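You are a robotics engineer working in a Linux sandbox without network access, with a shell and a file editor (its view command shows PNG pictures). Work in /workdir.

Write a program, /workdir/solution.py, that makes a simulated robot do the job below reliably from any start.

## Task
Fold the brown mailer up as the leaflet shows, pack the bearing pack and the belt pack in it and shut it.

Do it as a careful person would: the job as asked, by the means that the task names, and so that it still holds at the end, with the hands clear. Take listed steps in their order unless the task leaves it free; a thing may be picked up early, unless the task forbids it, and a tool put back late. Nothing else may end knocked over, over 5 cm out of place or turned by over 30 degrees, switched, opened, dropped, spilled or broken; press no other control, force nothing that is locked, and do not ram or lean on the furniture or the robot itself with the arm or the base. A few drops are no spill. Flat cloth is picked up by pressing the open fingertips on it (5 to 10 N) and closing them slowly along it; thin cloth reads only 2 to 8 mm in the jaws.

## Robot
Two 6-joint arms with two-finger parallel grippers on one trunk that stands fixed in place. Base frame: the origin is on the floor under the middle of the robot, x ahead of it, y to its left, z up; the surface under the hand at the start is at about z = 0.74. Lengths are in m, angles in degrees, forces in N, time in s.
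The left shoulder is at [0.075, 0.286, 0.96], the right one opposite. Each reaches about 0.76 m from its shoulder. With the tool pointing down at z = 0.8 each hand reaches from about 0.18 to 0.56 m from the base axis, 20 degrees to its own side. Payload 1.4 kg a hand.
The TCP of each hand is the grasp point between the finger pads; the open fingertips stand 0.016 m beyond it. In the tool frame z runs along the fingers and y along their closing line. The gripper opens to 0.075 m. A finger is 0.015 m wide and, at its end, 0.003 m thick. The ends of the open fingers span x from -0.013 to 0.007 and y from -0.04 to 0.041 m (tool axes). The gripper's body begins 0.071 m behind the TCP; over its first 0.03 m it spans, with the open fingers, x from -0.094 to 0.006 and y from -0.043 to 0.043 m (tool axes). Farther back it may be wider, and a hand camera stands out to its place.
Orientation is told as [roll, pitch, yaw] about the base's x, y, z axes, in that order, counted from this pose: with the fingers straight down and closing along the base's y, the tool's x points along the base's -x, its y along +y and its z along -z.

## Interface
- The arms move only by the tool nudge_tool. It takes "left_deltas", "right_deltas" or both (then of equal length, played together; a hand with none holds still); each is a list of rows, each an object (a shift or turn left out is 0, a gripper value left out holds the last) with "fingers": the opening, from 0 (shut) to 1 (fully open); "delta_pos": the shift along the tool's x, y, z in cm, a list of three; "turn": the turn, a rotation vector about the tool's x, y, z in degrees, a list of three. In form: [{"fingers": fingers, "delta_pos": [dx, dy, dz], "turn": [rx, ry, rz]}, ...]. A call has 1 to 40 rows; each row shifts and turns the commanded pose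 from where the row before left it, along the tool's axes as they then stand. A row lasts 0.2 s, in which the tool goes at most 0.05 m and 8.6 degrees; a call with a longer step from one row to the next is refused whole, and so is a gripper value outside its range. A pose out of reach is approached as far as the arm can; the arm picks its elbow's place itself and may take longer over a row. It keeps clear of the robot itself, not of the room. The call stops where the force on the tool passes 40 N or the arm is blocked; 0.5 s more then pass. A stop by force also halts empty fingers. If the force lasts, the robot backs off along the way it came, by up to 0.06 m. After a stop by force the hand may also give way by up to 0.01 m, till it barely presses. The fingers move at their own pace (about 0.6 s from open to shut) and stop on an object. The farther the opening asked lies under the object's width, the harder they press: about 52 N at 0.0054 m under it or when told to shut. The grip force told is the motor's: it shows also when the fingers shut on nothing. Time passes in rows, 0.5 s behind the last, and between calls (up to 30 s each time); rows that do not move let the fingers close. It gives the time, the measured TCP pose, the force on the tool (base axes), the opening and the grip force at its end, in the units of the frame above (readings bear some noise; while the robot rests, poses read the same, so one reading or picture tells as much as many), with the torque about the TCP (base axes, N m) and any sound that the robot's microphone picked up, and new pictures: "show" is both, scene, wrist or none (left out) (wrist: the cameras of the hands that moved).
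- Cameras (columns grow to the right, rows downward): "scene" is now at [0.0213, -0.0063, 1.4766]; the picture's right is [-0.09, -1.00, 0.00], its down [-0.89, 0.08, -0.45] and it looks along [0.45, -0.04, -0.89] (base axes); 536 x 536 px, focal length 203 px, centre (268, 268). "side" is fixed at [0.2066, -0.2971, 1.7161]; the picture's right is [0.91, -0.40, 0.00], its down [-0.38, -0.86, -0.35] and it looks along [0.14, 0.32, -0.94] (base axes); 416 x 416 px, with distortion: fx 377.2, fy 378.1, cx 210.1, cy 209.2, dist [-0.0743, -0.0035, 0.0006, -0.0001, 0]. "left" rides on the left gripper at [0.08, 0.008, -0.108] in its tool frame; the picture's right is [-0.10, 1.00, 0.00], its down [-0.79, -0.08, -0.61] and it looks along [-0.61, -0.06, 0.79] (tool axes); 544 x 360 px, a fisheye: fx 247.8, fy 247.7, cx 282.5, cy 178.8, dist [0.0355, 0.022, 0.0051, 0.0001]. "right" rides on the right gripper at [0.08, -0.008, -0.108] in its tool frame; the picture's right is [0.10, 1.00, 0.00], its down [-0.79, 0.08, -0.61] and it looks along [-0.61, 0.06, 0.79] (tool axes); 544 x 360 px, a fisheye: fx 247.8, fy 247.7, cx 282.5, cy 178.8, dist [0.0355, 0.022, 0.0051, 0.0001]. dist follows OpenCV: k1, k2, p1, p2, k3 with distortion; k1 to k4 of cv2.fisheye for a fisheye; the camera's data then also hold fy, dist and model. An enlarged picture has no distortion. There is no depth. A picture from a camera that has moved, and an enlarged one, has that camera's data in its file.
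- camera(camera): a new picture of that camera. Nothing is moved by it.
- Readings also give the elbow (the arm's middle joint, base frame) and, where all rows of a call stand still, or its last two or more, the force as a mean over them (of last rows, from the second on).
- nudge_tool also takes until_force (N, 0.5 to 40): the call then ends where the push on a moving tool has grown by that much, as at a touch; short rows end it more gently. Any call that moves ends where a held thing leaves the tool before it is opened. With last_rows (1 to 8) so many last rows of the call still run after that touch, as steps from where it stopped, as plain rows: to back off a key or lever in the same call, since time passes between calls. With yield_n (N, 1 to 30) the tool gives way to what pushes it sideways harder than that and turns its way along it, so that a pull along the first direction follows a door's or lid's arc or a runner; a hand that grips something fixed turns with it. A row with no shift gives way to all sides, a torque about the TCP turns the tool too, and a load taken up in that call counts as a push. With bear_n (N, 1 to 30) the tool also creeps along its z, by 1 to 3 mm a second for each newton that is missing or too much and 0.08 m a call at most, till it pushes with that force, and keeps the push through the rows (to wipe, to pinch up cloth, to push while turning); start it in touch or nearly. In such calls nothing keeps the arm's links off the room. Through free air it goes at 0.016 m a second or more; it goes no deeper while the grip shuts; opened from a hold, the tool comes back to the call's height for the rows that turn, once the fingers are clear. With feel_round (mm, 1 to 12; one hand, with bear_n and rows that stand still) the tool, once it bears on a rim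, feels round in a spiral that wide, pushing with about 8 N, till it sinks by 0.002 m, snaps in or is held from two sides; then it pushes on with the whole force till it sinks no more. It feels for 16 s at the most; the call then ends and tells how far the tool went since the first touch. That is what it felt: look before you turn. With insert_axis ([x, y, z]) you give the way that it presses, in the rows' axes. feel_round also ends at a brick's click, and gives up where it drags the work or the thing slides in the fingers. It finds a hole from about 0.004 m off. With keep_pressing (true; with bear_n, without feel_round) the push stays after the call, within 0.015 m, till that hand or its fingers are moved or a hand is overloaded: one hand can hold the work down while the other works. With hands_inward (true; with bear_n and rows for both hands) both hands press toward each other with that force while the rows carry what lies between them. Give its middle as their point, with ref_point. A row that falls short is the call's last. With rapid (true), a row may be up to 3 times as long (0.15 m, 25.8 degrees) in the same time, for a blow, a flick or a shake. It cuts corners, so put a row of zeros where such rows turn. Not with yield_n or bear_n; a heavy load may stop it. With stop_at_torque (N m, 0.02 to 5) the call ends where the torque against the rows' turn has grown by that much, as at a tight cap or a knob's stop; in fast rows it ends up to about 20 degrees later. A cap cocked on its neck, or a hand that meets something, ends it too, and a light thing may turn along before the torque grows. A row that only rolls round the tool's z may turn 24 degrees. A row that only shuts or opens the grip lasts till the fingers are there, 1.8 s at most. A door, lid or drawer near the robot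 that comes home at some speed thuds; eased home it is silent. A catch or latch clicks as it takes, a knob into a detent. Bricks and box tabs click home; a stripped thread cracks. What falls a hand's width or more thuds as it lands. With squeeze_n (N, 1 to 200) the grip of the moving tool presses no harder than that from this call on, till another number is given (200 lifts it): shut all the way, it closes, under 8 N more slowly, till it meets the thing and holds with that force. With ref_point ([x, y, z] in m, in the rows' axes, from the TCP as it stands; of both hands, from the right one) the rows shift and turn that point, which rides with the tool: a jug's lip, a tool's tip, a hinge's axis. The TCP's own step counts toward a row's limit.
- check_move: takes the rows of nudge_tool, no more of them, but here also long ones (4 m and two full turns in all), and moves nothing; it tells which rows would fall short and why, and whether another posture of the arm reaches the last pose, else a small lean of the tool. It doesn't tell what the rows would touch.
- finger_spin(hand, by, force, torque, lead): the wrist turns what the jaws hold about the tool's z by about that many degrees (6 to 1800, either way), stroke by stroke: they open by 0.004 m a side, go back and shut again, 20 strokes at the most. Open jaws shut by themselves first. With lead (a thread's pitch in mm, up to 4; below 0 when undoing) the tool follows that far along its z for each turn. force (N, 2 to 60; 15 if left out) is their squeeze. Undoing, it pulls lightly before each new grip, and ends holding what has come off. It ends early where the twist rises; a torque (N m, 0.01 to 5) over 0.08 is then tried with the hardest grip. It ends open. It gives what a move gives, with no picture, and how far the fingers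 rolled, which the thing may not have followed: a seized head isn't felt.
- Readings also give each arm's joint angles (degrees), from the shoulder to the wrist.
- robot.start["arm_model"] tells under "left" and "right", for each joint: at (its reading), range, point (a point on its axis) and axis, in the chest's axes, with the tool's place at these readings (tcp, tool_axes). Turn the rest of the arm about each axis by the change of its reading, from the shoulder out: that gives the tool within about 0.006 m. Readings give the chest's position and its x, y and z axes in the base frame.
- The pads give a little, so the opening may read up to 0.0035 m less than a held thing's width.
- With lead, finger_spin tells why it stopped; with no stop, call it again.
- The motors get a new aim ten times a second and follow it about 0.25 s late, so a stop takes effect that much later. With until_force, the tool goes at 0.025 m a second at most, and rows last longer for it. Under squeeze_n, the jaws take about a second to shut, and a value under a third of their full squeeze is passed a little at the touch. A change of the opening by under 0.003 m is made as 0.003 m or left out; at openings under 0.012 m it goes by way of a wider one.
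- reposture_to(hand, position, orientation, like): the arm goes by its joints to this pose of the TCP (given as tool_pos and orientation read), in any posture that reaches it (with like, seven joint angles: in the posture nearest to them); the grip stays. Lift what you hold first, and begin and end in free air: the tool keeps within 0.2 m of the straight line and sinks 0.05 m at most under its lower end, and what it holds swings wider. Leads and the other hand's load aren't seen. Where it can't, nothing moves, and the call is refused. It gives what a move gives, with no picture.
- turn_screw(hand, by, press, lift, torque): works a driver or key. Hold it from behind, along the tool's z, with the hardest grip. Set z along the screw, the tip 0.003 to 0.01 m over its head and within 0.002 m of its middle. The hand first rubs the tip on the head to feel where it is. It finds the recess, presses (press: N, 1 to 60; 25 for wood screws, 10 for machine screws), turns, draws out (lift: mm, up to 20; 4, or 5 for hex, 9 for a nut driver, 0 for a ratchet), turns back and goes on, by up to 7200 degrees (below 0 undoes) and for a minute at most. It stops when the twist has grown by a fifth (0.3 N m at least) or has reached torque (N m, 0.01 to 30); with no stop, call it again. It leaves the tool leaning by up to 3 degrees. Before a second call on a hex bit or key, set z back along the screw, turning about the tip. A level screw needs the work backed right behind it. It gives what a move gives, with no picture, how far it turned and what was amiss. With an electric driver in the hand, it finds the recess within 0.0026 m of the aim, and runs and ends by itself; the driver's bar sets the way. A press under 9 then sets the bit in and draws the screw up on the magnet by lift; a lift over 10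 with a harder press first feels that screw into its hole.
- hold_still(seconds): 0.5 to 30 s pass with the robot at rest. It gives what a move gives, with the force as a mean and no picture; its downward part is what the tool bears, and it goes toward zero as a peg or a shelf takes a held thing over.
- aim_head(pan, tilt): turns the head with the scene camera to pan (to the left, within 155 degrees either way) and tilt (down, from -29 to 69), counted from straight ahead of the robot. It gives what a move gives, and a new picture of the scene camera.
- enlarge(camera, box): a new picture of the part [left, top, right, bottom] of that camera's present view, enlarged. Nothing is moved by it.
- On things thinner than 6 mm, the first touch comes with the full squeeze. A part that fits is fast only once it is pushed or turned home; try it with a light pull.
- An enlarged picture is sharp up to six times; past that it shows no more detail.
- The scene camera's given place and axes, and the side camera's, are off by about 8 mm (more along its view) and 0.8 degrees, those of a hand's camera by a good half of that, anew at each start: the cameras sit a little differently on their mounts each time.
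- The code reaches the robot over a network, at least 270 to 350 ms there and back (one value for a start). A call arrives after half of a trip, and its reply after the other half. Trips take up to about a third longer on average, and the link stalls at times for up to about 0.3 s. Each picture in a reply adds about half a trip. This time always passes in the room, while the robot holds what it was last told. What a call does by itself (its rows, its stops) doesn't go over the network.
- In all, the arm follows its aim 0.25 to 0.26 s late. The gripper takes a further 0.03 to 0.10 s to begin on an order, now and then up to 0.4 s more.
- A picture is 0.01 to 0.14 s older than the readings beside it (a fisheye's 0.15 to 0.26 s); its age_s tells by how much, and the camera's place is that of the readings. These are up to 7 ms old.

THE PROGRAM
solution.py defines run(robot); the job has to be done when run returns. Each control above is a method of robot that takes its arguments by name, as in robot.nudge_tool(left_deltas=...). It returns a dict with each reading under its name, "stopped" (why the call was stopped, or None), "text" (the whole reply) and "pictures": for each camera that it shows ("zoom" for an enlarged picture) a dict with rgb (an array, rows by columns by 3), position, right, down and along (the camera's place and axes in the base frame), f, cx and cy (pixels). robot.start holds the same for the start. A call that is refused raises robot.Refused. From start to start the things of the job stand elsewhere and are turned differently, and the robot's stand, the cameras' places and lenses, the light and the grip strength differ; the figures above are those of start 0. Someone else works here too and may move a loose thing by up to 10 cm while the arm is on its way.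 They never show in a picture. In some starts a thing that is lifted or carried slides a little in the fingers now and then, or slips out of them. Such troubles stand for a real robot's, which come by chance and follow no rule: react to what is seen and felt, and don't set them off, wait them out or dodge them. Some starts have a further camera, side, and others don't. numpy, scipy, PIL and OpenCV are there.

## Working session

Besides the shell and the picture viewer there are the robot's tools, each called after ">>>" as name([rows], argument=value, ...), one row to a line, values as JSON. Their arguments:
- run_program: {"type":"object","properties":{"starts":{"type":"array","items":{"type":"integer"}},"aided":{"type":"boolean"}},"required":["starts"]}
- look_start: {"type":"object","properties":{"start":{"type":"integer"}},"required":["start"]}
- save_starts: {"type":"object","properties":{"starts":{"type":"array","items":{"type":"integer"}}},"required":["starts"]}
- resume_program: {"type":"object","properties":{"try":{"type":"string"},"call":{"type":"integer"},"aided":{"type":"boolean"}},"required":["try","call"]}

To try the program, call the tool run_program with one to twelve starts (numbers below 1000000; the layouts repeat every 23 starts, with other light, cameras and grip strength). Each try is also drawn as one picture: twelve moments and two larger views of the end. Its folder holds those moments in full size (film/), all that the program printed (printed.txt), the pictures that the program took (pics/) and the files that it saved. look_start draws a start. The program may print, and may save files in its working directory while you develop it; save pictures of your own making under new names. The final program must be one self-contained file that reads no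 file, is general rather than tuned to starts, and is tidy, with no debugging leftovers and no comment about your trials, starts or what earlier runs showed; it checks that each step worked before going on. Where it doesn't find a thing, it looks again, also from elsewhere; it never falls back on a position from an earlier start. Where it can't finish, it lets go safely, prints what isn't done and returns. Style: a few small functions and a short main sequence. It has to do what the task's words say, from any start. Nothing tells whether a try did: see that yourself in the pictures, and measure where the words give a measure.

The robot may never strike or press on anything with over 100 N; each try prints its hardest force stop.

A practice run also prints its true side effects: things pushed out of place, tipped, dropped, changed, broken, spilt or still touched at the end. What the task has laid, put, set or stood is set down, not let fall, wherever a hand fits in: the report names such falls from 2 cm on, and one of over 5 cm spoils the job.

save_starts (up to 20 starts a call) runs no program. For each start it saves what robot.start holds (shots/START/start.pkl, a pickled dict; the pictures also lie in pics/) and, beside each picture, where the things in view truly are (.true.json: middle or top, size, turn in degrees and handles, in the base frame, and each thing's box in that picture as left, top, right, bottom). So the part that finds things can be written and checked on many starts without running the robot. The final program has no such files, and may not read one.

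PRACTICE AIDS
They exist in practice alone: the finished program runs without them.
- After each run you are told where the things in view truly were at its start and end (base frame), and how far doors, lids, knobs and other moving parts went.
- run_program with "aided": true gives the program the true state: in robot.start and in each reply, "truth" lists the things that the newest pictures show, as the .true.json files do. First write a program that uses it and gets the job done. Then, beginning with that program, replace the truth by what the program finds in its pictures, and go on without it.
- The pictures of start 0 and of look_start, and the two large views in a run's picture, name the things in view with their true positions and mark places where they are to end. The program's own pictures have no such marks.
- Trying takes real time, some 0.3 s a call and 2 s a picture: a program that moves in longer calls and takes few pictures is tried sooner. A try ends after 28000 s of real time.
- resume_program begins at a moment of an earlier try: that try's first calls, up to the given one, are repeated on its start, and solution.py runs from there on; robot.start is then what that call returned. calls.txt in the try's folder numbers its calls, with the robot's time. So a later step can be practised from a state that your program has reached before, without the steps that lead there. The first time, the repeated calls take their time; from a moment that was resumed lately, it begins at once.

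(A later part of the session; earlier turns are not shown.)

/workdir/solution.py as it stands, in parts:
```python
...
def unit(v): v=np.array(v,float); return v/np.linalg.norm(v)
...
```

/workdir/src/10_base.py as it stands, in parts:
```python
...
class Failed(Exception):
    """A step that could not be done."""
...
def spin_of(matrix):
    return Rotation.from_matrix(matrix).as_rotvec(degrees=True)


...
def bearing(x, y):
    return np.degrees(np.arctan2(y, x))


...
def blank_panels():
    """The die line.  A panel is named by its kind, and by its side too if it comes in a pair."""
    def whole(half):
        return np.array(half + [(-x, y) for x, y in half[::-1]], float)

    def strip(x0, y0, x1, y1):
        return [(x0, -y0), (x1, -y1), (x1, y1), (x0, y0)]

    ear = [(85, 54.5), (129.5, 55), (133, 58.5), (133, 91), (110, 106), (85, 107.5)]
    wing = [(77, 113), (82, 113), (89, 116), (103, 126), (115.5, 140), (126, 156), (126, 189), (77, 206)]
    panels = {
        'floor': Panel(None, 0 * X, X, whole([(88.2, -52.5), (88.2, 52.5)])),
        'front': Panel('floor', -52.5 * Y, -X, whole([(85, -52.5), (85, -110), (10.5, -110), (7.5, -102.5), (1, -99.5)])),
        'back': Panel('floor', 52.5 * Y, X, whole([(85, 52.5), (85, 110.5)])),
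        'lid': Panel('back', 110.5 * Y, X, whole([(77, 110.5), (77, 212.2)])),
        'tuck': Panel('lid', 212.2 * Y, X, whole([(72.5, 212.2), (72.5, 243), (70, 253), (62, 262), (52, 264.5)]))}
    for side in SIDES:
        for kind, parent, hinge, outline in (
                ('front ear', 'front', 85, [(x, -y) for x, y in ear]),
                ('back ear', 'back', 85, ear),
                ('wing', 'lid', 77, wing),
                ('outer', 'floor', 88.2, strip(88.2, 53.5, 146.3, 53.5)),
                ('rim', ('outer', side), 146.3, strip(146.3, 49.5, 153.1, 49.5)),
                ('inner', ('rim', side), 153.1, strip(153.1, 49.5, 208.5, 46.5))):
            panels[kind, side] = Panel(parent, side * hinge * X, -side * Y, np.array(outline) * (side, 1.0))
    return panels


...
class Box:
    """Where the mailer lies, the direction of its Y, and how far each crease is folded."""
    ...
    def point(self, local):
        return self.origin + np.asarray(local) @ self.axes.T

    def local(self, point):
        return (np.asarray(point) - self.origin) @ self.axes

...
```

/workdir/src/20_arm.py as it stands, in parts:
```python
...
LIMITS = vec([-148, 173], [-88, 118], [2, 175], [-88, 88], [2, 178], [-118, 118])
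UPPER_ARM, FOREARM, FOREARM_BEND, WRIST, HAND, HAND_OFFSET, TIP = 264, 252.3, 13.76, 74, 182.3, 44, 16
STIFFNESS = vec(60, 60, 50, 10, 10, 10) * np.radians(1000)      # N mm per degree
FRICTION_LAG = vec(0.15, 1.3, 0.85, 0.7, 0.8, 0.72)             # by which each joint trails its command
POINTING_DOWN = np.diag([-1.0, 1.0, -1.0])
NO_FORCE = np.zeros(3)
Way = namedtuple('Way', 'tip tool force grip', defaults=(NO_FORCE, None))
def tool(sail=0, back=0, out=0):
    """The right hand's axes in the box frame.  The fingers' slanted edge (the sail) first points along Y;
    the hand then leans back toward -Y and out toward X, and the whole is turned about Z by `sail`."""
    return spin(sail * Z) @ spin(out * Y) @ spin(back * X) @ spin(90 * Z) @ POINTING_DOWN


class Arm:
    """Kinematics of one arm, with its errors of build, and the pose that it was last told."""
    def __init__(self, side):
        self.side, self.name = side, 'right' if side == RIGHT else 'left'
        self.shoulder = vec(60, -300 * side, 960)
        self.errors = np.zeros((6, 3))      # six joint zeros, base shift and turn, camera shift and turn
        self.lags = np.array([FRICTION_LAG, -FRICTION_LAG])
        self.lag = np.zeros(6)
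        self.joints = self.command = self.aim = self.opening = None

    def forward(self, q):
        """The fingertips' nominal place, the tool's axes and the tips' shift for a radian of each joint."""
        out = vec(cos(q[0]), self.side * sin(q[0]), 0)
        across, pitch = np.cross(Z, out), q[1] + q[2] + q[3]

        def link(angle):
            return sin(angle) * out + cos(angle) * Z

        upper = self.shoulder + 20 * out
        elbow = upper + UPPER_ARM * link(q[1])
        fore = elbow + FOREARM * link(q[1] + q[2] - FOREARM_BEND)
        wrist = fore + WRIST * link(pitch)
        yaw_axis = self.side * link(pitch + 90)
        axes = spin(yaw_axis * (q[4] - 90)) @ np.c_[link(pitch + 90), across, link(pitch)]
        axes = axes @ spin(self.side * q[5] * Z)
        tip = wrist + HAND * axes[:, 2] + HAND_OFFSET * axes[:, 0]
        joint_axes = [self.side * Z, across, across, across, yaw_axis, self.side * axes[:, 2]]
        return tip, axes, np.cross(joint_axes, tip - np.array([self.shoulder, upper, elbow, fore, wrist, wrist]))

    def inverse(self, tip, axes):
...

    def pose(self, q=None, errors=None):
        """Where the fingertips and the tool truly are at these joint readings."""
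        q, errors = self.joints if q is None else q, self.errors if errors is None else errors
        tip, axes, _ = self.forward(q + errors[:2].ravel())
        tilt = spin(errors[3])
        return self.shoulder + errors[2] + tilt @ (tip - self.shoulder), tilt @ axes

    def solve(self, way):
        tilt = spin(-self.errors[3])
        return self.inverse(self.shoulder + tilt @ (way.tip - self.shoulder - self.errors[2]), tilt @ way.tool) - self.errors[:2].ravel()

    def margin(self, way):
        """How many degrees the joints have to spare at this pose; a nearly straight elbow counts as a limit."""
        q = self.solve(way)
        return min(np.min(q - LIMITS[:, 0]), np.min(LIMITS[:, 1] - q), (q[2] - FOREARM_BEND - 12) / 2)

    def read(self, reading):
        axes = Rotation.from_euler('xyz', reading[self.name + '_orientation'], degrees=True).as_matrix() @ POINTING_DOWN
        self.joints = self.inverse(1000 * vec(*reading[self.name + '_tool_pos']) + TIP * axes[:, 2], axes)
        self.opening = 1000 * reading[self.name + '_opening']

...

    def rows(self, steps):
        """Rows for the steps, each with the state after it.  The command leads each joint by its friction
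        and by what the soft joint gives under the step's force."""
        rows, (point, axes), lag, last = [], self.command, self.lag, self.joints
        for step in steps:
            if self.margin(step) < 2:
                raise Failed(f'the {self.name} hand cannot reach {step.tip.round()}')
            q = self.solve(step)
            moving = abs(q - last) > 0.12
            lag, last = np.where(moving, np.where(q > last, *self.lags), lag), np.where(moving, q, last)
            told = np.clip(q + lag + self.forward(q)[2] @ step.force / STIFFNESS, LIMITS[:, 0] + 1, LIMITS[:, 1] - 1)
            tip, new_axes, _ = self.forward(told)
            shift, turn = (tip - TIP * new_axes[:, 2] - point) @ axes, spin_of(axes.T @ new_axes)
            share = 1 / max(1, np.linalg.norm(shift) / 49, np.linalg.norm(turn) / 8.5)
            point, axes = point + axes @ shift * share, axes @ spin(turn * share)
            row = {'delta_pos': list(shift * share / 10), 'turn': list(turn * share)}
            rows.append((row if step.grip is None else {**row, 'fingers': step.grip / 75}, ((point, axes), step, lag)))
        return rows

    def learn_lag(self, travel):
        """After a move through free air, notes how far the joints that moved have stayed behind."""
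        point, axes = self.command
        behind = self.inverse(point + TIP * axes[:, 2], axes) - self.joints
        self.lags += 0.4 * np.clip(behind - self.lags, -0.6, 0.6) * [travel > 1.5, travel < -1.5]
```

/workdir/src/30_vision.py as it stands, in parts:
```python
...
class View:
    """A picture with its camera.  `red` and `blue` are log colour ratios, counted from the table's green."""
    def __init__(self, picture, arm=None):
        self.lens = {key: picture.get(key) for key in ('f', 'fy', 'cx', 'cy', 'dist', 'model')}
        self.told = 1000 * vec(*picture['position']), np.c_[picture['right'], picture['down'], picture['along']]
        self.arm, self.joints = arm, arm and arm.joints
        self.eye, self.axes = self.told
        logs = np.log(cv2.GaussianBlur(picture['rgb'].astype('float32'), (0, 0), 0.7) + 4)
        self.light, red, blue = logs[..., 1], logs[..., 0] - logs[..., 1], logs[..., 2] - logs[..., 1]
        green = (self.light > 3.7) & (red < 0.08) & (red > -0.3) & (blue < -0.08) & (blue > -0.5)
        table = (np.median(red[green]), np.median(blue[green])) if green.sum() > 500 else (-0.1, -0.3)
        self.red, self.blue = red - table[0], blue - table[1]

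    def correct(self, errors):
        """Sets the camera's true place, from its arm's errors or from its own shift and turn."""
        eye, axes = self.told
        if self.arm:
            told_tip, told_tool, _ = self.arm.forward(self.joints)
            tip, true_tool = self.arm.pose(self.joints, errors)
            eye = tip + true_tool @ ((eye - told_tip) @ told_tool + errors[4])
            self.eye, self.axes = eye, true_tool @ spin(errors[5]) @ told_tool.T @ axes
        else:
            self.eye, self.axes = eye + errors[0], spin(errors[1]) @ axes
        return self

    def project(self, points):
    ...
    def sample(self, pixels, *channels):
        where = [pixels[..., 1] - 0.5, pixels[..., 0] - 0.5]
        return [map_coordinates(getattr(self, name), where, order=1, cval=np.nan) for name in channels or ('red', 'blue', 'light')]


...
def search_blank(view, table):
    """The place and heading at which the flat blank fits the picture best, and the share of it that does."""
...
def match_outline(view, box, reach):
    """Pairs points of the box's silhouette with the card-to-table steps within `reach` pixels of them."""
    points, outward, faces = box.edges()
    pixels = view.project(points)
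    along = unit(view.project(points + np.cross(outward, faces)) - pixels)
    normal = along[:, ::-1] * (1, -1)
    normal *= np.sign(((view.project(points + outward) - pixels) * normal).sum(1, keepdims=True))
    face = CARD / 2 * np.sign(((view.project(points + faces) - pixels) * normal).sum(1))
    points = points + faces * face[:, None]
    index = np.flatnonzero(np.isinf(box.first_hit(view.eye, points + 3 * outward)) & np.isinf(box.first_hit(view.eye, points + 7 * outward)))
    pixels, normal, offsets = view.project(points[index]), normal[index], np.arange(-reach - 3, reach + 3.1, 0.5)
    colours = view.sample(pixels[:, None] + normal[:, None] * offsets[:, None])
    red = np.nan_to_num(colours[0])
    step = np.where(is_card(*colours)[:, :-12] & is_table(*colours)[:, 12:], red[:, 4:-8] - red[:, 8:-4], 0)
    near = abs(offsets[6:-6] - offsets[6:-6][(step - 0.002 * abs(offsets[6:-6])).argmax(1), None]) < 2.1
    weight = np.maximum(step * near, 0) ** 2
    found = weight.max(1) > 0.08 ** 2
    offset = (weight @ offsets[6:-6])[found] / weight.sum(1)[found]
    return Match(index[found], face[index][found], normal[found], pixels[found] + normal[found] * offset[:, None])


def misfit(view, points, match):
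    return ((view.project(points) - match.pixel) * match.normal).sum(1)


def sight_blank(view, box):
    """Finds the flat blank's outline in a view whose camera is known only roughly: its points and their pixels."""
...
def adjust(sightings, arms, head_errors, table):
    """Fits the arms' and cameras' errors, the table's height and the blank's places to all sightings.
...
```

View /tmp/a.png

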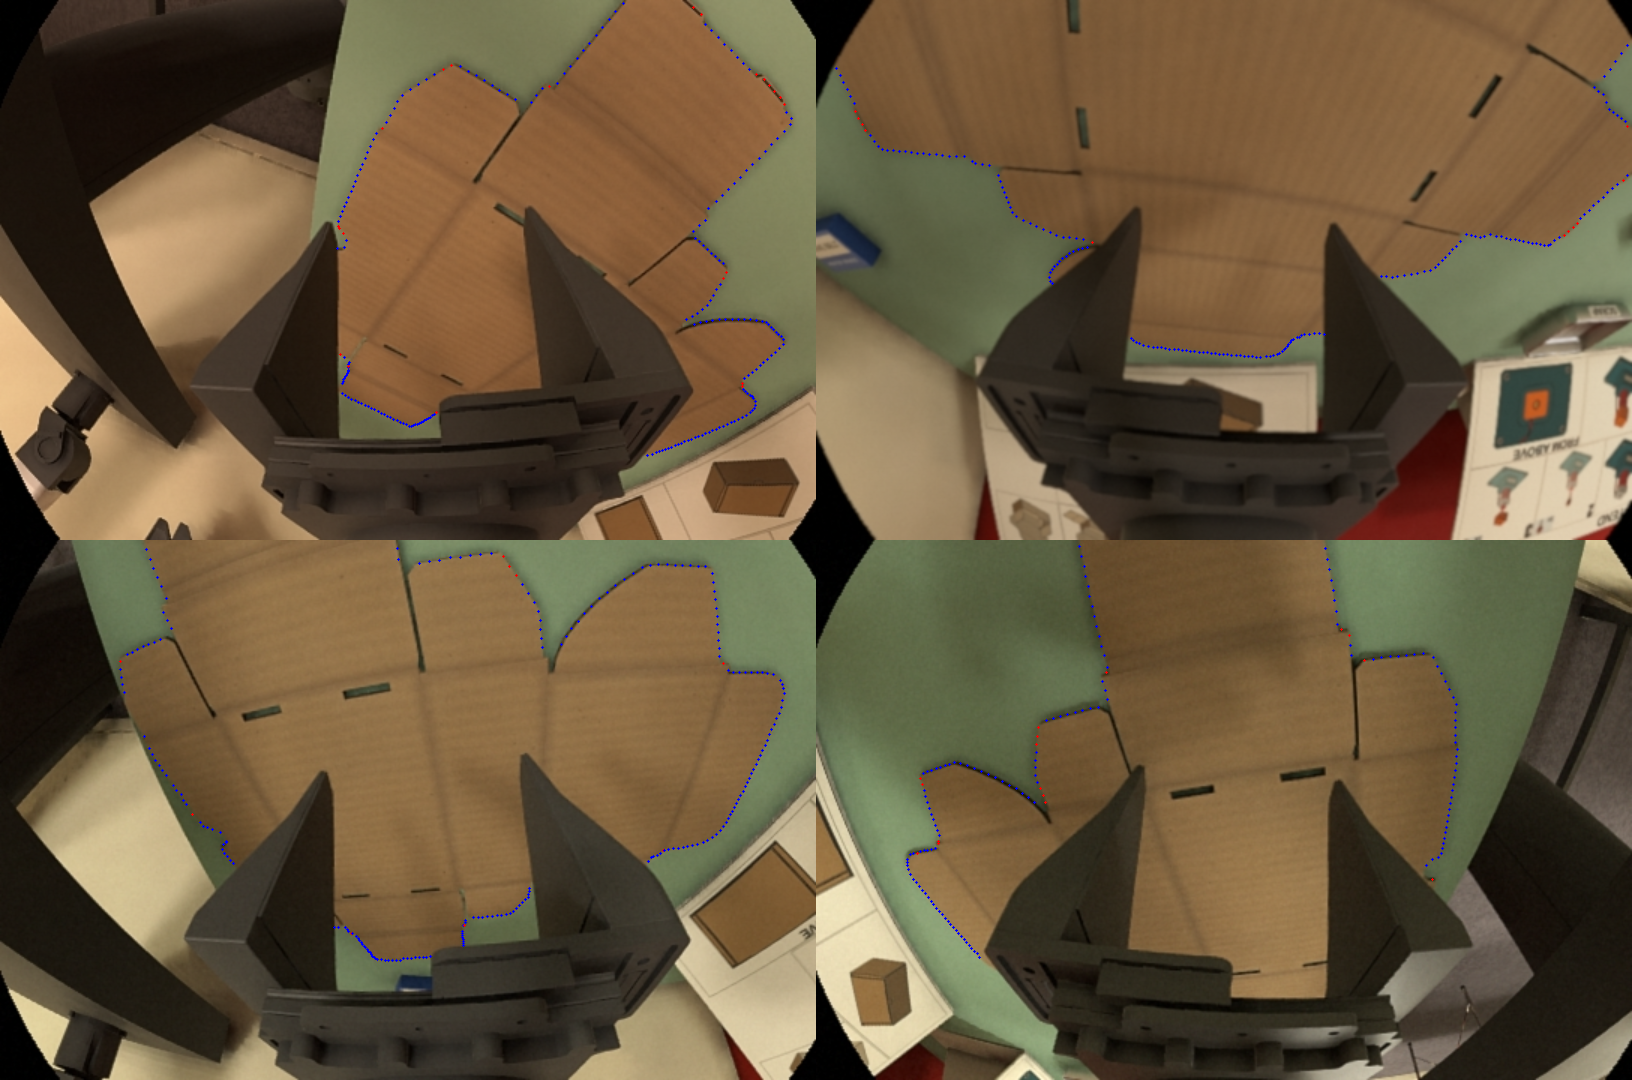

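```bash
cd /workdir; python3 - <<'E'
import re
p='src/10_base.py'; s=open(p).read()
s=s.replace("""    panels = {
""","""    inner = [(153.1, 49.5), (208, 46.5), (208, 37), (210.6, 35.5), (210.6, 18.5), (208, 17)]
    panels = {
""").replace("strip(153.1, 49.5, 208.5, 46.5))):","inner + [(x, -y) for x, y in inner[::-1]])):")
s=s.replace("(133, 58.5), (133, 91), (110, 106), (85, 107.5)]","(133.4, 58.5), (133, 90.6), (110, 106.5), (85, 107.5)]").replace("(126, 156), (126, 189), (77, 206)]","(125.8, 156), (125.7, 188.5), (77, 205.7)]")
open(p,'w').write(s)
p='src/30_vision.py'; s=open(p).read()
s=s.replace("offset = (weight @ offsets[6:-6])[found] / weight.sum(1)[found]","offset = (weight @ offsets[6:-6])[found] / weight.sum(1)[found] + 0.35")
open(p,'w').write(s)
E
python3 /tmp/t1.py
cat > /tmp/t3.py <<'E'
import os,pickle,time,glob,json; os.chdir('/tmp')
for f in sorted(glob.glob('/workdir/src/[123]*.py')): exec(compile(open(f).read(),f,'exec'))
ims=[]
for s in (0,2,4,9,15,21):
    st=pickle.load(open(f'/workdir/shots/{s}/start.pkl','rb'))
    T={e['name']:e for f in glob.glob(f'/workdir/shots/{s}/pics/*.true.json') for e in json.load(open(f))['things']}
    row=[]
    for n,k in (('belt pack','right'),('bearing pack','left')):
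        e=T[n]; b=Box((e['centre'][0]*1e3,e['centre'][1]*1e3,757),e['yaw']+90); v=View(st['pictures'][k])
        g=np.stack(np.meshgrid(np.arange(-60,60,.5),np.arange(60,-60,-.5),[0]),-1)[:,:,0]
        u=v.project(b.point(g)).astype('float32'); row.append(cv2.remap(st['pictures'][k]['rgb'],u[...,0]-.5,u[...,1]-.5,cv2.INTER_CUBIC))
        r,bl,l=[np.nan_to_num(c) for c in v.sample(u)]
        m=(r>0.7) if k=='left' else (bl>0.45)
        w=cv2.morphologyEx(m.astype('uint8'),cv2.MORPH_CLOSE,np.ones((70,70)))>0; w&=~m
        if m.sum()>300: print(s,n,[round(float(np.median(c[m])),2) for c in (r,bl,l)],[round(float(np.median(c[w])),2) for c in (r,bl,l)],round(float(l[0,0]),2))
    ims.append(np.vstack(row))
cv2.imwrite('/tmp/a.png',np.hstack(ims)[...,::-1])
E
python3 /tmp/t3.py
```

```text
1.1666379 [452.4  30.3 740. ] 352 [0.459, 0.015, 0.741] -9.0 0.8532006740570068
[-0.3  0.4 -7.6 -0.9 -0.8  0. ] [462.2  17.1 740.8] 351.74552874492264 0.940467357635498
91 93 117 116 103 116 176 113 115 99 124 94 101 112 126 134 92 95 120 99 116 93 104 105 177 3.3616158962249756
[ 0.1  1.2  0.8 -0.9 -1.6 -2.7  0.1  0.6  1.6  0.7 -0.9  0.1 -3.   1.7 -6.4  0.  -0.3 -0.2] [-0.7 -0.3  0.2  2.9 -1.5 -0.7  1.7 -1.6 -6.1  0.5 -0.8  0.7 -5.6 -2.2 -2.2  0.2 -0.2  0.1]
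25 [-7.3  4.  -3.4 -0.8 -0.8 -0.4] [455.   18.8 744.9] 351.3 tip diff rms [0. 0. 0.] px 0.8 3.1
9 [-5.7  2.7 -4.  -0.9 -0.8 -0.4] [456.7  17.1 744.3] 351.29 tip diff rms [1.  1.3 5. ] px 1.3880000000000001 1.5
8 [-9.1  2.  -5.3 -0.9 -0.7 -0.4] [452.9  16.3 742.7] 351.34 tip diff rms [2.4 0.8 4.1] px 1.2879999999999998 1.4
6 [-7.5  3.2 -6.1 -0.9 -0.8 -0.3] [454.6  18.  741.9] 351.35 tip diff rms [0.8 0.9 2.8] px 1.1 0.8
1.1656723 [351.7 -66.4 740. ] 16 [0.366, -0.065, 0.741] 14.0 1.0509841442108154
[ -0.1  -0.3 -18.2   0.5  -0.8  -0. ] [355.4 -57.4 742. ] 14.25505767144468 1.1765360832214355
123 91 96 111 None None 161 160 None None 115 111 111 116 108 108 158 105 102 91 None None 119 114 110 None 3.98329496383667
[ 0.3  1.4  1.  -2.8 -2.7  0.5 -4.9 -1.4  0.4  0.2 -1.6  0.3  0.7 -0.8 -4.9 -0.1  0.2  0. ] [-0.3  1.   0.5  2.6  1.2  2.7  3.4  2.3 -4.8 -0.5 -1.5  0.3 -3.4 -0.4 -2.8  0.5  0.3 -0.1]
19 [  6.1  -3.5 -15.1   0.4  -0.9   0.9] [363.4 -56.9 746.1] 15.23 tip diff rms [0. 0. 0.] px 0.8157894736842105 3.0
7 [  7.2  -3.5 -16.4   0.4  -0.9   0.7] [364.4 -58.2 744.8] 15.0 tip diff rms [0.9 2.  2.4] px 1.1578947368421053 1.1
6 [  5.   -1.1 -17.1   0.4  -0.9   0.6] [361.7 -55.4 743.8] 14.9 tip diff rms [3.1 2.2 1.9] px 1.4000000000000001 0.9
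5 [  5.3  -3.9 -20.    0.4  -0.9   1.1] [362.6 -56.3 741. ] 15.43 tip diff rms [3.2 1.5 3.1] px 1.5473684210526317 0.7
0 belt pack [-0.09, 0.59, 4.14] [0.17, 0.1, 4.69] 4.65
0 bearing pack [0.9, -0.64, 4.37] [0.67, -0.21, 4.72] 5.06
2 belt pack [-0.26, 0.57, 4.21] [-0.0, 0.09, 4.61] 4.89
2 bearing pack [0.84, -0.5, 4.56] [0.24, 0.07, 5.08] 5.16
4 belt pack [-0.18, 0.65, 4.32] [0.15, 0.11, 4.86] 4.68
4 bearing pack [0.86, -0.54, 4.15] [0.29, -0.01, 4.65] 4.83
9 belt pack [-0.14, 0.62, 4.21] [0.0, 0.1, 4.58] 4.76
9 bearing pack [0.84, -0.59, 4.41] [0.52, -0.24, 4.58] 5.08
15 belt pack [-0.12, 0.59, 4.18] [0.19, 0.14, 4.82] 4.67
15 bearing pack [0.91, -0.57, 4.02] [0.68, -0.32, 4.12] 4.75
21 belt pack [-0.16, 0.58, 3.92] [0.07, 0.21, 4.5] 4.72
21 bearing pack [0.88, -0.63, 4.41] [0.67, -0.3, 4.84] 5.15
```

View /tmp/a.png

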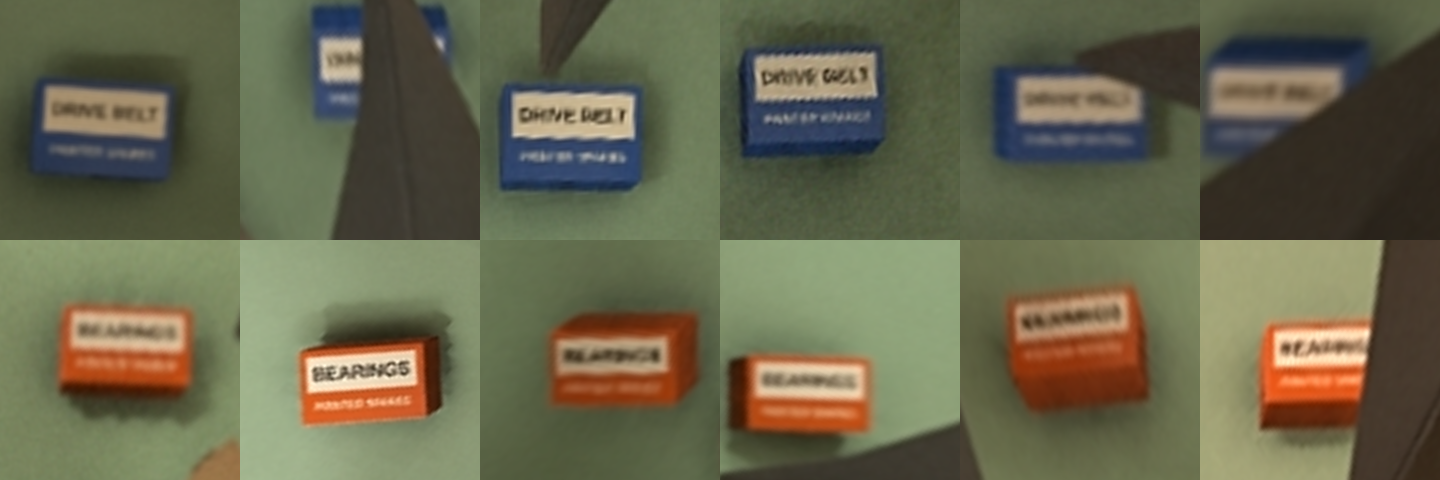

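```bash
cat > /tmp/t4.py <<'E'
import os,pickle,time,glob; os.chdir('/tmp')
for f in sorted(glob.glob('/workdir/src/[123]*.py')): exec(compile(open(f).read(),f,'exec'))
np.set_printoptions(precision=2,suppress=True,linewidth=200)
data=[]
for s in (21,18):
    D,Zs,T=pickle.load(open(f'/workdir/runs/007_start{s}/data.pkl','rb'))
    m=T['brown mailer']; b=Box((m['centre'][0]*1e3,m['centre'][1]*1e3,740),m['yaw']+90)
    for side in SIDES:
        a=Arm(side); L=[]
        for d in D:
            if d['pic'] is None or d['h']!=a.name: continue
            p,R=d['meas']; a.joints=a.inverse(p*1000+16*R[:,2],R); w=View(d['pic'],a); r=sight_blank(w,b)
            pc,Rc=d['cmd']; qc=a.inverse(pc*1000+16*Rc[:,2],Rc)
            if r: L.append((w,b.point(r[0]),r[1],qc-a.joints))
        data.append((a,L))
def grav(a,q):
    tip,R,J=a.forward(q); e=np.eye(6)*0.5
    com=lambda q:(lambda t,R,_: t-140*R[:,2]-35*R[:,0])(*a.forward(q))[2]
    return -np.array([(com(q+d)-com(q-d)) for d in e])*57.3*9.8/1000
G={id(w):grav(a,w.joints) for a,L in data for w,*_ in L}
print(np.array(list(G.values())).mean(0),np.array(list(G.values())).std(0))
for mode in ('','g','gb','gp','gbp'):
    def f(x,out=False):
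        r=[]
        for i,(a,L) in enumerate(data):
            E=x[i*18:i*18+18].reshape(6,3)*ARM_DOUBT
            for w,P,M,lag in L:
                g=G[id(w)]; E2=E.copy(); dq=np.zeros(6)
                if 'g' in mode: dq+=x[72:78]*g
                if 'b' in mode: dq+=x[78:84]*np.tanh(g/0.1)*[0,0,0,1,1,1]
                if 'p' in mode: dq+=x[84:90]*lag
                E2[:2]+=dq.reshape(2,3); r.append(misfit(w.correct(E2),P[::3],Match(*(m[::3] for m in M))))
        r=np.concatenate(r)
        return r if out else np.r_[r*0.7,x*np.r_[np.ones(72),np.full(18,.5)]]
    x=least_squares(f,np.zeros(90),max_nfev=8).x
    print(mode,round(f(x,1).std(),3),x[72:78],x[78:84],x[84:90],'mount',[(x[i*18+12:i*18+15]*4).round(1) for i in range(4)])
E
python3 /tmp/t4.py
```

```text
[ 0.    3.93  2.28  0.01  0.03 -0.01] [0.   0.5  0.22 0.19 0.09 0.02]
 0.865 [0. 0. 0. 0. 0. 0.] [0. 0. 0. 0. 0. 0.] [0. 0. 0. 0. 0. 0.] mount [array([-3. ,  1.7, -6.7]), array([-5.8, -2.3, -2.5]), array([ 0.7, -0.7, -5.1]), array([-3.7, -0. , -2.9])]
g 0.804 [ 0.    0.19 -0.38  1.39  2.21  2.41] [0. 0. 0. 0. 0. 0.] [0. 0. 0. 0. 0. 0.] mount [array([-2.9,  1.1, -1.9]), array([-4.8, -2.3,  2.3]), array([ 0.9, -0.7, -0. ]), array([-3.5, -0.1,  1.6])]
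gb 0.802 [ 0.    0.19 -0.36  1.17  1.7  -0.04] [-0.   -0.   -0.    0.05  0.07  0.46] [0. 0. 0. 0. 0. 0.] mount [array([-3. ,  1.1, -2.1]), array([-4.6, -2.2,  2. ]), array([ 0.8, -0.7,  0. ]), array([-3.3,  0. ,  1.5])]
gp 0.531 [-0.    0.2  -0.23  1.23  0.82  1.33] [ 0. -0.  0.  0. -0. -0.] [-0.43 -0.08 -0.04 -0.08 -0.15 -0.09] mount [array([-3.2,  1.7, -3.5]), array([-4. , -1.8,  1.3]), array([ 1.7, -0.1,  1.1]), array([-3.6, -0.5,  1.6])]
gbp 0.53 [ 0.    0.19 -0.23  1.19  1.19  0.01] [-0.   -0.    0.    0.01 -0.09  0.26] [-0.43 -0.08 -0.04 -0.08 -0.15 -0.08] mount [array([-3.1,  1.7, -3.6]), array([-4. , -1.7,  1.1]), array([ 1.7, -0.1,  1. ]), array([-3.5, -0.5,  1.7])]
```

```bash
cd /workdir; python3 - <<'E'
p='src/20_arm.py'; s=open(p).read()
s=s.replace("""STIFFNESS = vec(60, 60, 50, 10, 10, 10) * np.radians(1000)      # N mm per degree
FRICTION_LAG = vec(0.15, 1.3, 0.85, 0.7, 0.8, 0.72)             # by which each joint trails its command
""","""MOTOR_GIVE = np.degrees(0.001 / vec(60, 60, 50, 10, 10, 10))    # degrees per N mm; this shows in the readings
WRIST_GIVE = vec(0, 0, 0, 0.0012, 0.0012, 0.0012)               # degrees per N mm; this does not
FRICTION_LAG = vec(0.25, 1.4, 0.95, 0.8, 0.9, 0.82)             # by which each joint trails its command
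BACKLASH = 0.1
""")
s=s.replace("self.joints = self.command = self.aim = self.opening = None","self.as_read = self.joints = self.opening = self.command = self.aim = None")
s=s.replace('''"""The fingertips' nominal place, the tool's axes and the tips' shift for a radian of each joint."""''','''"""The fingertips' nominal place, the tool's axes, and the joints' levers for a force at a point."""''')
s=s.replace("return tip, axes, np.cross(joint_axes, tip - np.array([self.shoulder, upper, elbow, fore, wrist, wrist]))",
"return tip, axes, lambda point: np.cross(joint_axes, point - np.array([self.shoulder, upper, elbow, fore, wrist, wrist]))")
s=s.replace('''    def pose(self, q=None''','''    def sag(self, q):
        """How far the wrist bends under the hand's weight."""
        tip, axes, levers = self.forward(q)
        return WRIST_GIVE * (levers(tip - axes @ vec(35, 0, 140)) @ (-9.8 * Z))

    def pose(self, q=None''')
s=s.replace("self.forward(q + errors[:2].ravel())","self.forward(q + errors[:2].ravel() + self.sag(q))")
s=s.replace("""        return self.inverse(self.shoulder + tilt @ (way.tip - self.shoulder - self.errors[2]), tilt @ way.tool) - self.errors[:2].ravel()
""","""        q = self.inverse(self.shoulder + tilt @ (way.tip - self.shoulder - self.errors[2]), tilt @ way.tool)
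        return q - self.errors[:2].ravel() - self.sag(q)
""")
s=s.replace("""        self.joints = self.inverse(1000 * vec(*reading[self.name + '_tool_pos']) + TIP * axes[:, 2], axes)
""","""        self.as_read = 1000 * vec(*reading[self.name + '_tool_pos']) + TIP * axes[:, 2], axes
        self.joints = self.inverse(*self.as_read) - BACKLASH * np.sign(self.lag)
""")
s=s.replace("""            told = np.clip(q + lag + self.forward(q)[2] @ step.force / STIFFNESS, LIMITS[:, 0] + 1, LIMITS[:, 1] - 1)
            tip, new_axes, _ = self.forward(told)
""","""            tip, _, levers = self.forward(q)
            told = q + lag + (MOTOR_GIVE + WRIST_GIVE) * (levers(tip) @ step.force)
            tip, new_axes, _ = self.forward(np.clip(told, LIMITS[:, 0] + 1, LIMITS[:, 1] - 1))
""")
s=s.replace('''    def rows(self, steps):''','''    def glide(self, way):
        """The poses, one for each row, on a straight line in joint space."""
        start, end = self.solve(self.aim), self.solve(way)
        poses = [self.pose(start + (end - start) * share) for share in np.linspace(0, 1, 9)]
        count = 1 + int(8 * max(max(np.linalg.norm(b[0] - a[0]) / 44, np.linalg.norm(spin_of(a[1].T @ b[1])) / 7.8)
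                                for a, b in zip(poses, poses[1:])))
        return [Way(*self.pose(start + (end - start) * i / count), grip=way.grip) for i in range(1, count)] + [way]

    def rows(self, steps):''')
s=s.replace("""            if self.margin(step) < 2:
                raise Failed(f'the {self.name} hand cannot reach {step.tip.round()}')
            q = self.solve(step)
""","""            q = self.solve(step)
""")
open(p,'w').write(s)
p='src/30_vision.py'; s=open(p).read()
s=s.replace("""        self.arm, self.joints = arm, arm and arm.joints
""","""        self.arm, self.joints, self.hand = arm, arm and arm.joints, arm and arm.as_read
""").replace("            told_tip, told_tool, _ = self.arm.forward(self.joints)\n            tip, true_tool = self.arm.pose(self.joints, errors)\n","            (told_tip, told_tool), (tip, true_tool) = self.hand, self.arm.pose(self.joints, errors)\n")
open(p,'w').write(s)
E
cat > src/40_cell.py <<'E'
# ---------------------------------------------------------------- the robot

OPEN, SHUT = 75, 0


class Cell:
    """The robot, and what is known of the table and the mailer."""

    def __init__(self, robot):
        self.robot, self.reading = robot, robot.start
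        self.arms = {side: Arm(side) for side in SIDES}
        self.head, self.head_errors = View(robot.start['pictures']['scene']), np.zeros((2, 3))
        self.box = self.table = None
        self.sightings = []
        self.note(robot.start)

    def note(self, reading):
        self.reading = reading
        for arm in self.arms.values():
            arm.read(reading)

    def play(self, steps, settle=1):
        """Runs the steps of one or both arms."""
        count = max(map(len, steps.values())) + settle
        plans = {side: self.arms[side].rows(part + part[-1:] * (count - len(part))) for side, part in steps.items()}
        for first in range(0, count, 40):
            reply = self.robot.nudge_tool(**{self.arms[side].name + '_deltas': [row for row, _ in plan[first:first + 40]]
                                             for side, plan in plans.items()})
            for side, plan in plans.items():
                arm = self.arms[side]
                arm.command, arm.aim, arm.lag = plan[:first + 40][-1][1]
            self.note(reply)
            if reply['stopped'] or re.search('short', reply['text']):
                self.withdraw()
                raise Failed(f'a move was cut short: {reply["stopped"] or "out of reach"}')

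    def check_reach(self, side, ways):
        if min(self.arms[side].margin(way) for way in ways) < 2:
            raise Failed(f'the {self.arms[side].name} hand cannot reach its work')

    def move(self, side, *ways, pace=25):
        """Moves a hand along straight lines."""
        self.check_reach(side, ways)
        self.play({side: self.arms[side].steps(ways, pace)})

    def fly(self, goals):
        """Moves hands through free air, each by its ways in turn."""
        steps, starts = {}, {}
        for side, ways in goals.items():
            self.check_reach(side, ways)
            arm, steps[side] = copy.copy(self.arms[side]), []
            for way in ways:
                steps[side] += arm.glide(way)
                arm.aim = way
            starts[side] = arm.solve(steps[side][-3:][0]) if len(steps[side]) > 2 else arm.joints
        self.play(steps, settle=2)
        for side, start in starts.items():
            self.arms[side].learn_lag(self.arms[side].joints - start)

    def parking(self, side):
        return Way(vec(225, -300 * side, 930), POINTING_DOWN)

    def park(self, *sides):
        self.fly({side: [self.parking(side)] for side in sides})

    def repose(self, side):
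        """Sends a hand to its parking pose by its joints, which also makes its command known."""
        arm, way = self.arms[side], self.parking(side)
        like = list(arm.solve(way))
        self.note(self.robot.reposture_to(hand=arm.name, position=list((way.tip + TIP * Z) / 1000), orientation=[0, 0, 0],
                                          like=like[:2] + [0] + like[2:]))
        arm.command, arm.aim = (way.tip + TIP * Z, way.tool), Way(*arm.pose())
        arm.lag = np.clip(arm.inverse(way.tip, way.tool) - arm.joints, *arm.lags[::-1])

    def withdraw(self):
        """Draws both hands back along their fingers and parks them, wherever they were stopped."""
        for side, arm in self.arms.items():
            if arm.pose()[0][2] < 900:
                self.note(self.robot.nudge_tool(**{arm.name + '_deltas': [{'delta_pos': [0, 0, -2.5]}] * 5}))
            self.repose(side)

    def look(self, point, radius):
        """An enlarged picture from the head, of a ball round the point."""
        self.head.correct(self.head_errors)
        centre, half = self.head.project(point), radius * self.head.lens['f'] / ((point - self.head.eye) @ self.head.axes[:, 2])
        corners = np.clip(np.r_[centre - half, centre + half], 0, 2 * self.head.lens['cx'])
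        return View(self.robot.enlarge(camera='scene', box=[int(c) for c in corners])['pictures']['zoom']).correct(self.head_errors)

    def look_from_hand(self, side):
        arm = self.arms[side]
        return View(self.robot.camera(camera=arm.name)['pictures'][arm.name], arm).correct(arm.errors)


def placed(box, side, point, axes, force=NO_FORCE, grip=None):
    """A way given in the box frame for the right hand, mirrored if it is for the left."""
    mirror = box.axes * (side, 1, 1)
    return Way(box.origin + mirror @ point, mirror @ axes * (1, side, 1), mirror @ force, grip)


E
cat > src/50_setup.py <<'E'
# ---------------------------------------------------------------- getting ready

def find_blank(cell):
    """Finds the flat blank from the head, turning the head to other directions if need be."""
    for pan in (None, -10, -50, 30):
        if pan is not None:
            cell.head = View(cell.robot.aim_head(pan=pan, tilt=62)['pictures']['scene'])
        share, box = search_blank(View(cell.robot.camera(camera='scene')['pictures']['scene']), 740)
        if share > 0.5:
            view = cell.look(box.point(MIDDLE), 270)
            sighting = sight_blank(view, box)
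            if sighting:
                cell.sightings.append((box, view, *sighting))
                return recalibrate(cell)
    raise Failed('the flat mailer was not found')


def recalibrate(cell):
    last = cell.sightings[-1][0]
    cell.head_errors, cell.box = adjust(cell.sightings, cell.arms, cell.head_errors, 740)
    cell.sightings = [(cell.box if box is last else box, *rest) for box, *rest in cell.sightings]
    for arm in cell.arms.values():
        arm.aim = Way(*arm.pose())


LOOKOUTS = [((50, -50, 140), tool(0, 0, 0)), ((110, -20, 120), tool(10, 0, 35)), ((70, 10, 110), tool(90, 35, 0)),
            ((50, -70, 120), tool(55, 0, -15)), ((30, -70, 130), tool(-5, 30, 0))]


def calibrate(cell, side, lookouts):
    """Looks at the blank from the hand in several postures and fits the arm's errors.  Returns the views."""
    arm, views = cell.arms[side], []
    toward = (cell.box.point(MIDDLE) - arm.shoulder) * (1, 1, 0)
    spot = arm.shoulder + unit(toward) * np.clip(np.linalg.norm(toward) - 30, 360, 450)
    frame = Box((*spot[:2], cell.box.origin[2]), bearing(*toward[:2]) - 40 * side)
    for point, axes in lookouts:
        cell.fly({side: [placed(frame, side, point, axes, grip=OPEN)]})
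        views.append(cell.look_from_hand(side))
        sighting = sight_blank(views[-1], cell.box)
        if sighting:
            cell.sightings.append((cell.box, views[-1], *sighting))
            if sum(view.arm is arm for _, view, *_ in cell.sightings) == 1:
                recalibrate(cell)
    cell.park(side)
    recalibrate(cell)
    return views


E
cat > dev/hook.py <<'E'
# ================================================================ dev harness
import pickle, base64, time
np.set_printoptions(precision=1, suppress=True, linewidth=220)
LOG = open('log.txt', 'w')
def log(*a): print(*a, file=LOG, flush=True)
SHORT = {'front wall': 'front', 'back wall': 'back', 'tuck flap': 'tuck', 'lid': 'lid'}
for _s, _n in ((1, 'right'), (-1, 'left')):
    SHORT.update({f'{_n} {a}': (b, _s) for a, b in (('front ear', 'front ear'), ('back ear', 'back ear'), ('lid wing', 'wing'), ('outer wall', 'outer'), ('wall top', 'rim'), ('inner wall', 'inner'))})
def nm(k): return k if isinstance(k, str) else k[0].replace(' ear', 'E') + 'RL'[k[1] < 0]
class Spy:
    def __init__(s, robot, n=0): s.r = robot; s.start = robot.start; s.Refused = robot.Refused; s.n = n; s.folds = {}; s.things = {}; s.cell = None; s.t = 0; s.pics = []
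    def __getattr__(s, k):
        def call(**kw):
            r = getattr(s.r, k)(**kw); s.n += 1; s.t = r.get('t', s.t)
            ex = [l for l in r['text'].split('\n') if re.search('sound|short|heard|click|thud|slip|left the', l)]
            if ex or r['stopped']: log('  !!', s.n, r['stopped'], ex)
            t = r.get('truth')
            if t and r.get('pictures'):
                now = {}
                for e in (t['things'] if isinstance(t, dict) else t):
                    n = e['name'].replace('brown mailer ', ''); s.things[n] = e
                    if n in SHORT: now[SHORT[n]] = e['now']
                s.folds.update(now); m = s.things.get('brown mailer')
                if m: log(f'  [{s.n}] TRUE', m['centre'], m['yaw'] + 90, 'tilt', m['tilt'], ' '.join(f'{nm(k)}={v:.0f}' for k, v in now.items() if abs(v) > 2))
                s.pics.append((s.n, dict(s.folds), now, copy.deepcopy({k: v for k, v in s.things.items() if k not in SHORT})))
            return r
        return call
_play = Cell.play
def play(self, steps, **kw):
    _play(self, steps, **kw)
    if VERBOSE:
        for side in steps:
            a = self.arms[side]; b = self.box or Box((0, 0, 740), 90); t = a.pose()[0]
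            log(f'{self.robot.n} {self.robot.t:.0f}s {a.name[0]} aim', b.local(a.aim.tip).round(0), 'err', (t - a.aim.tip) @ b.axes, 'F', (vec(*self.reading[a.name + '_force']) @ b.axes).round(0), f'o {a.opening:.1f}')
Cell.play = play
VERBOSE = True
def plain(o):
    if isinstance(o, Way): return ('Way', tuple(o))
    if isinstance(o, Box): return ('Box', o.origin, o.heading, o.folds)
    return ('raw', o)
def unplain(o): return Way(*o[1]) if o[0] == 'Way' else Box(*o[1:]) if o[0] == 'Box' else o[1]
def save(cell, name):
    st = dict(n=cell.robot.n, arms={s: {k: plain(v) for k, v in a.__dict__.items()} for s, a in cell.arms.items()}, head=(cell.head.lens, cell.head.told),
              cell={k: plain(v) for k, v in cell.__dict__.items() if k not in ('robot', 'reading', 'arms', 'head', 'sightings', 'table')},
              table=cell.table and cell.table.__dict__, folds=cell.robot.folds)
    pickle.dump(st, open(f'ck_{name}.pkl', 'wb')); pickle.dump(cell.robot.pics, open('truths.pkl', 'wb')); log(f'== checkpoint {name} call {cell.robot.n} t {cell.robot.t:.0f}')
def begin(robot):
    if STATE is None: return Cell(Spy(robot))
    import zlib
    st = pickle.loads(zlib.decompress(base64.b64decode(STATE))); cell = Cell.__new__(Cell); cell.robot = Spy(robot, st['n']); cell.robot.folds = st['folds']; cell.reading = robot.start; cell.sightings = []
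    cell.arms = {s: Arm(s) for s in SIDES}
    for s in SIDES: cell.arms[s].__dict__.update({k: unplain(v) for k, v in st['arms'][s].items()})
    cell.__dict__.update({k: unplain(v) for k, v in st['cell'].items()})
    cell.head = View.__new__(View); cell.head.lens, cell.head.told = st['head']; cell.head.arm = None
    cell.table = None
    if st['table']: cell.table = Table.__new__(Table); cell.table.__dict__.update(st['table'])
    return cell
def shot(cell, at=(0, 20, 40), r=230): return cell.look(cell.box.point(at), r)
E
cat > dev/mk.py <<'E'
"""python3 dev/mk.py experiment.py [RUN checkpoint] -> solution.py (dev build)"""
import sys,glob,base64,zlib,pickle
src=''.join(open(f).read() for f in sorted(glob.glob('/workdir/src/*.py')))
state='None'
if len(sys.argv)>2:
    run=glob.glob(f'/workdir/runs/{sys.argv[2]}*')[-1]; raw=open(f'{run}/ck_{sys.argv[3]}.pkl','rb').read()
    state=repr(base64.b64encode(zlib.compress(raw)).decode()); print('resume',run.split('/')[-1],'call',pickle.loads(raw)['n'])
out=src+open('/workdir/dev/hook.py').read()+f'\nSTATE = {state}\n'+open(sys.argv[1]).read()
compile(out,'solution.py','exec'); open('/workdir/solution.py','w').write(out)
E
cat > dev/x.py <<'E'
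def run(robot):
    cell = begin(robot)
    for s in SIDES: cell.repose(s)
    find_blank(cell); log(cell.box.origin, cell.box.heading)
    V = []
    for s in SIDES:
        V += calibrate(cell, s, LOOKOUTS); log(len(cell.sightings), cell.box.origin, cell.box.heading, cell.head_errors.ravel(), cell.arms[s].errors.ravel())
    log([round(float(np.std(misfit(v.correct(v.arm.errors if v.arm else cell.head_errors), b.point(p), m))), 2) for b, v, p, m in cell.sightings])
    V.append(View(cell.robot.camera(camera='scene')['pictures']['scene']).correct(cell.head_errors))
    pickle.dump([(v.lens, v.eye, v.axes, v.red.astype('float16'), v.blue.astype('float16'), v.light.astype('float16')) for v in V], open('views.pkl', 'wb'))
    save(cell, 'cal')
E
python3 dev/mk.py dev/x.py
cat > /tmp/ld.py <<'E'
import os,pickle,time,glob,json,sys; os.chdir('/tmp')
for f in sorted(glob.glob('/workdir/src/*.py')): exec(compile(open(f).read(),f,'exec'))
np.set_printoptions(precision=1,suppress=True,linewidth=200)
E
cat > /tmp/t5.py <<'E'
exec(open('/tmp/ld.py').read())
for s in range(23):
    T={e['name']:e for f in glob.glob(f'/workdir/shots/{s}/pics/*.true.json') for e in json.load(open(f))['things']}
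    m=T['brown mailer']; b=Box((m['centre'][0]*1e3,m['centre'][1]*1e3,740),m['yaw']+90); o=[]
    for side in SIDES:
        arm=Arm(side); toward = (b.point(MIDDLE) - arm.shoulder) * (1, 1, 0)
        spot = arm.shoulder + unit(toward) * np.clip(np.linalg.norm(toward) - 30, 360, 450)
        frame = Box((*spot[:2], 740), bearing(*toward[:2]) - 40 * side)
        o.append([round(arm.margin(placed(frame,side,p,a))) for p,a in LOOKOUTS])
    if s in (0,6,11,13,21): print(s,o)
E
python3 /tmp/t5.py
```

```text
0 [[26, 38, 43, 34, 47], [22, 34, 38, 31, 43]]
6 [[24, 37, 40, 32, 45], [22, 34, 38, 31, 43]]
11 [[30, 38, 49, 38, 44], [22, 34, 38, 31, 43]]
13 [[30, 38, 49, 38, 44], [22, 34, 38, 31, 43]]
21 [[22, 34, 38, 31, 43], [22, 34, 38, 31, 43]]
```

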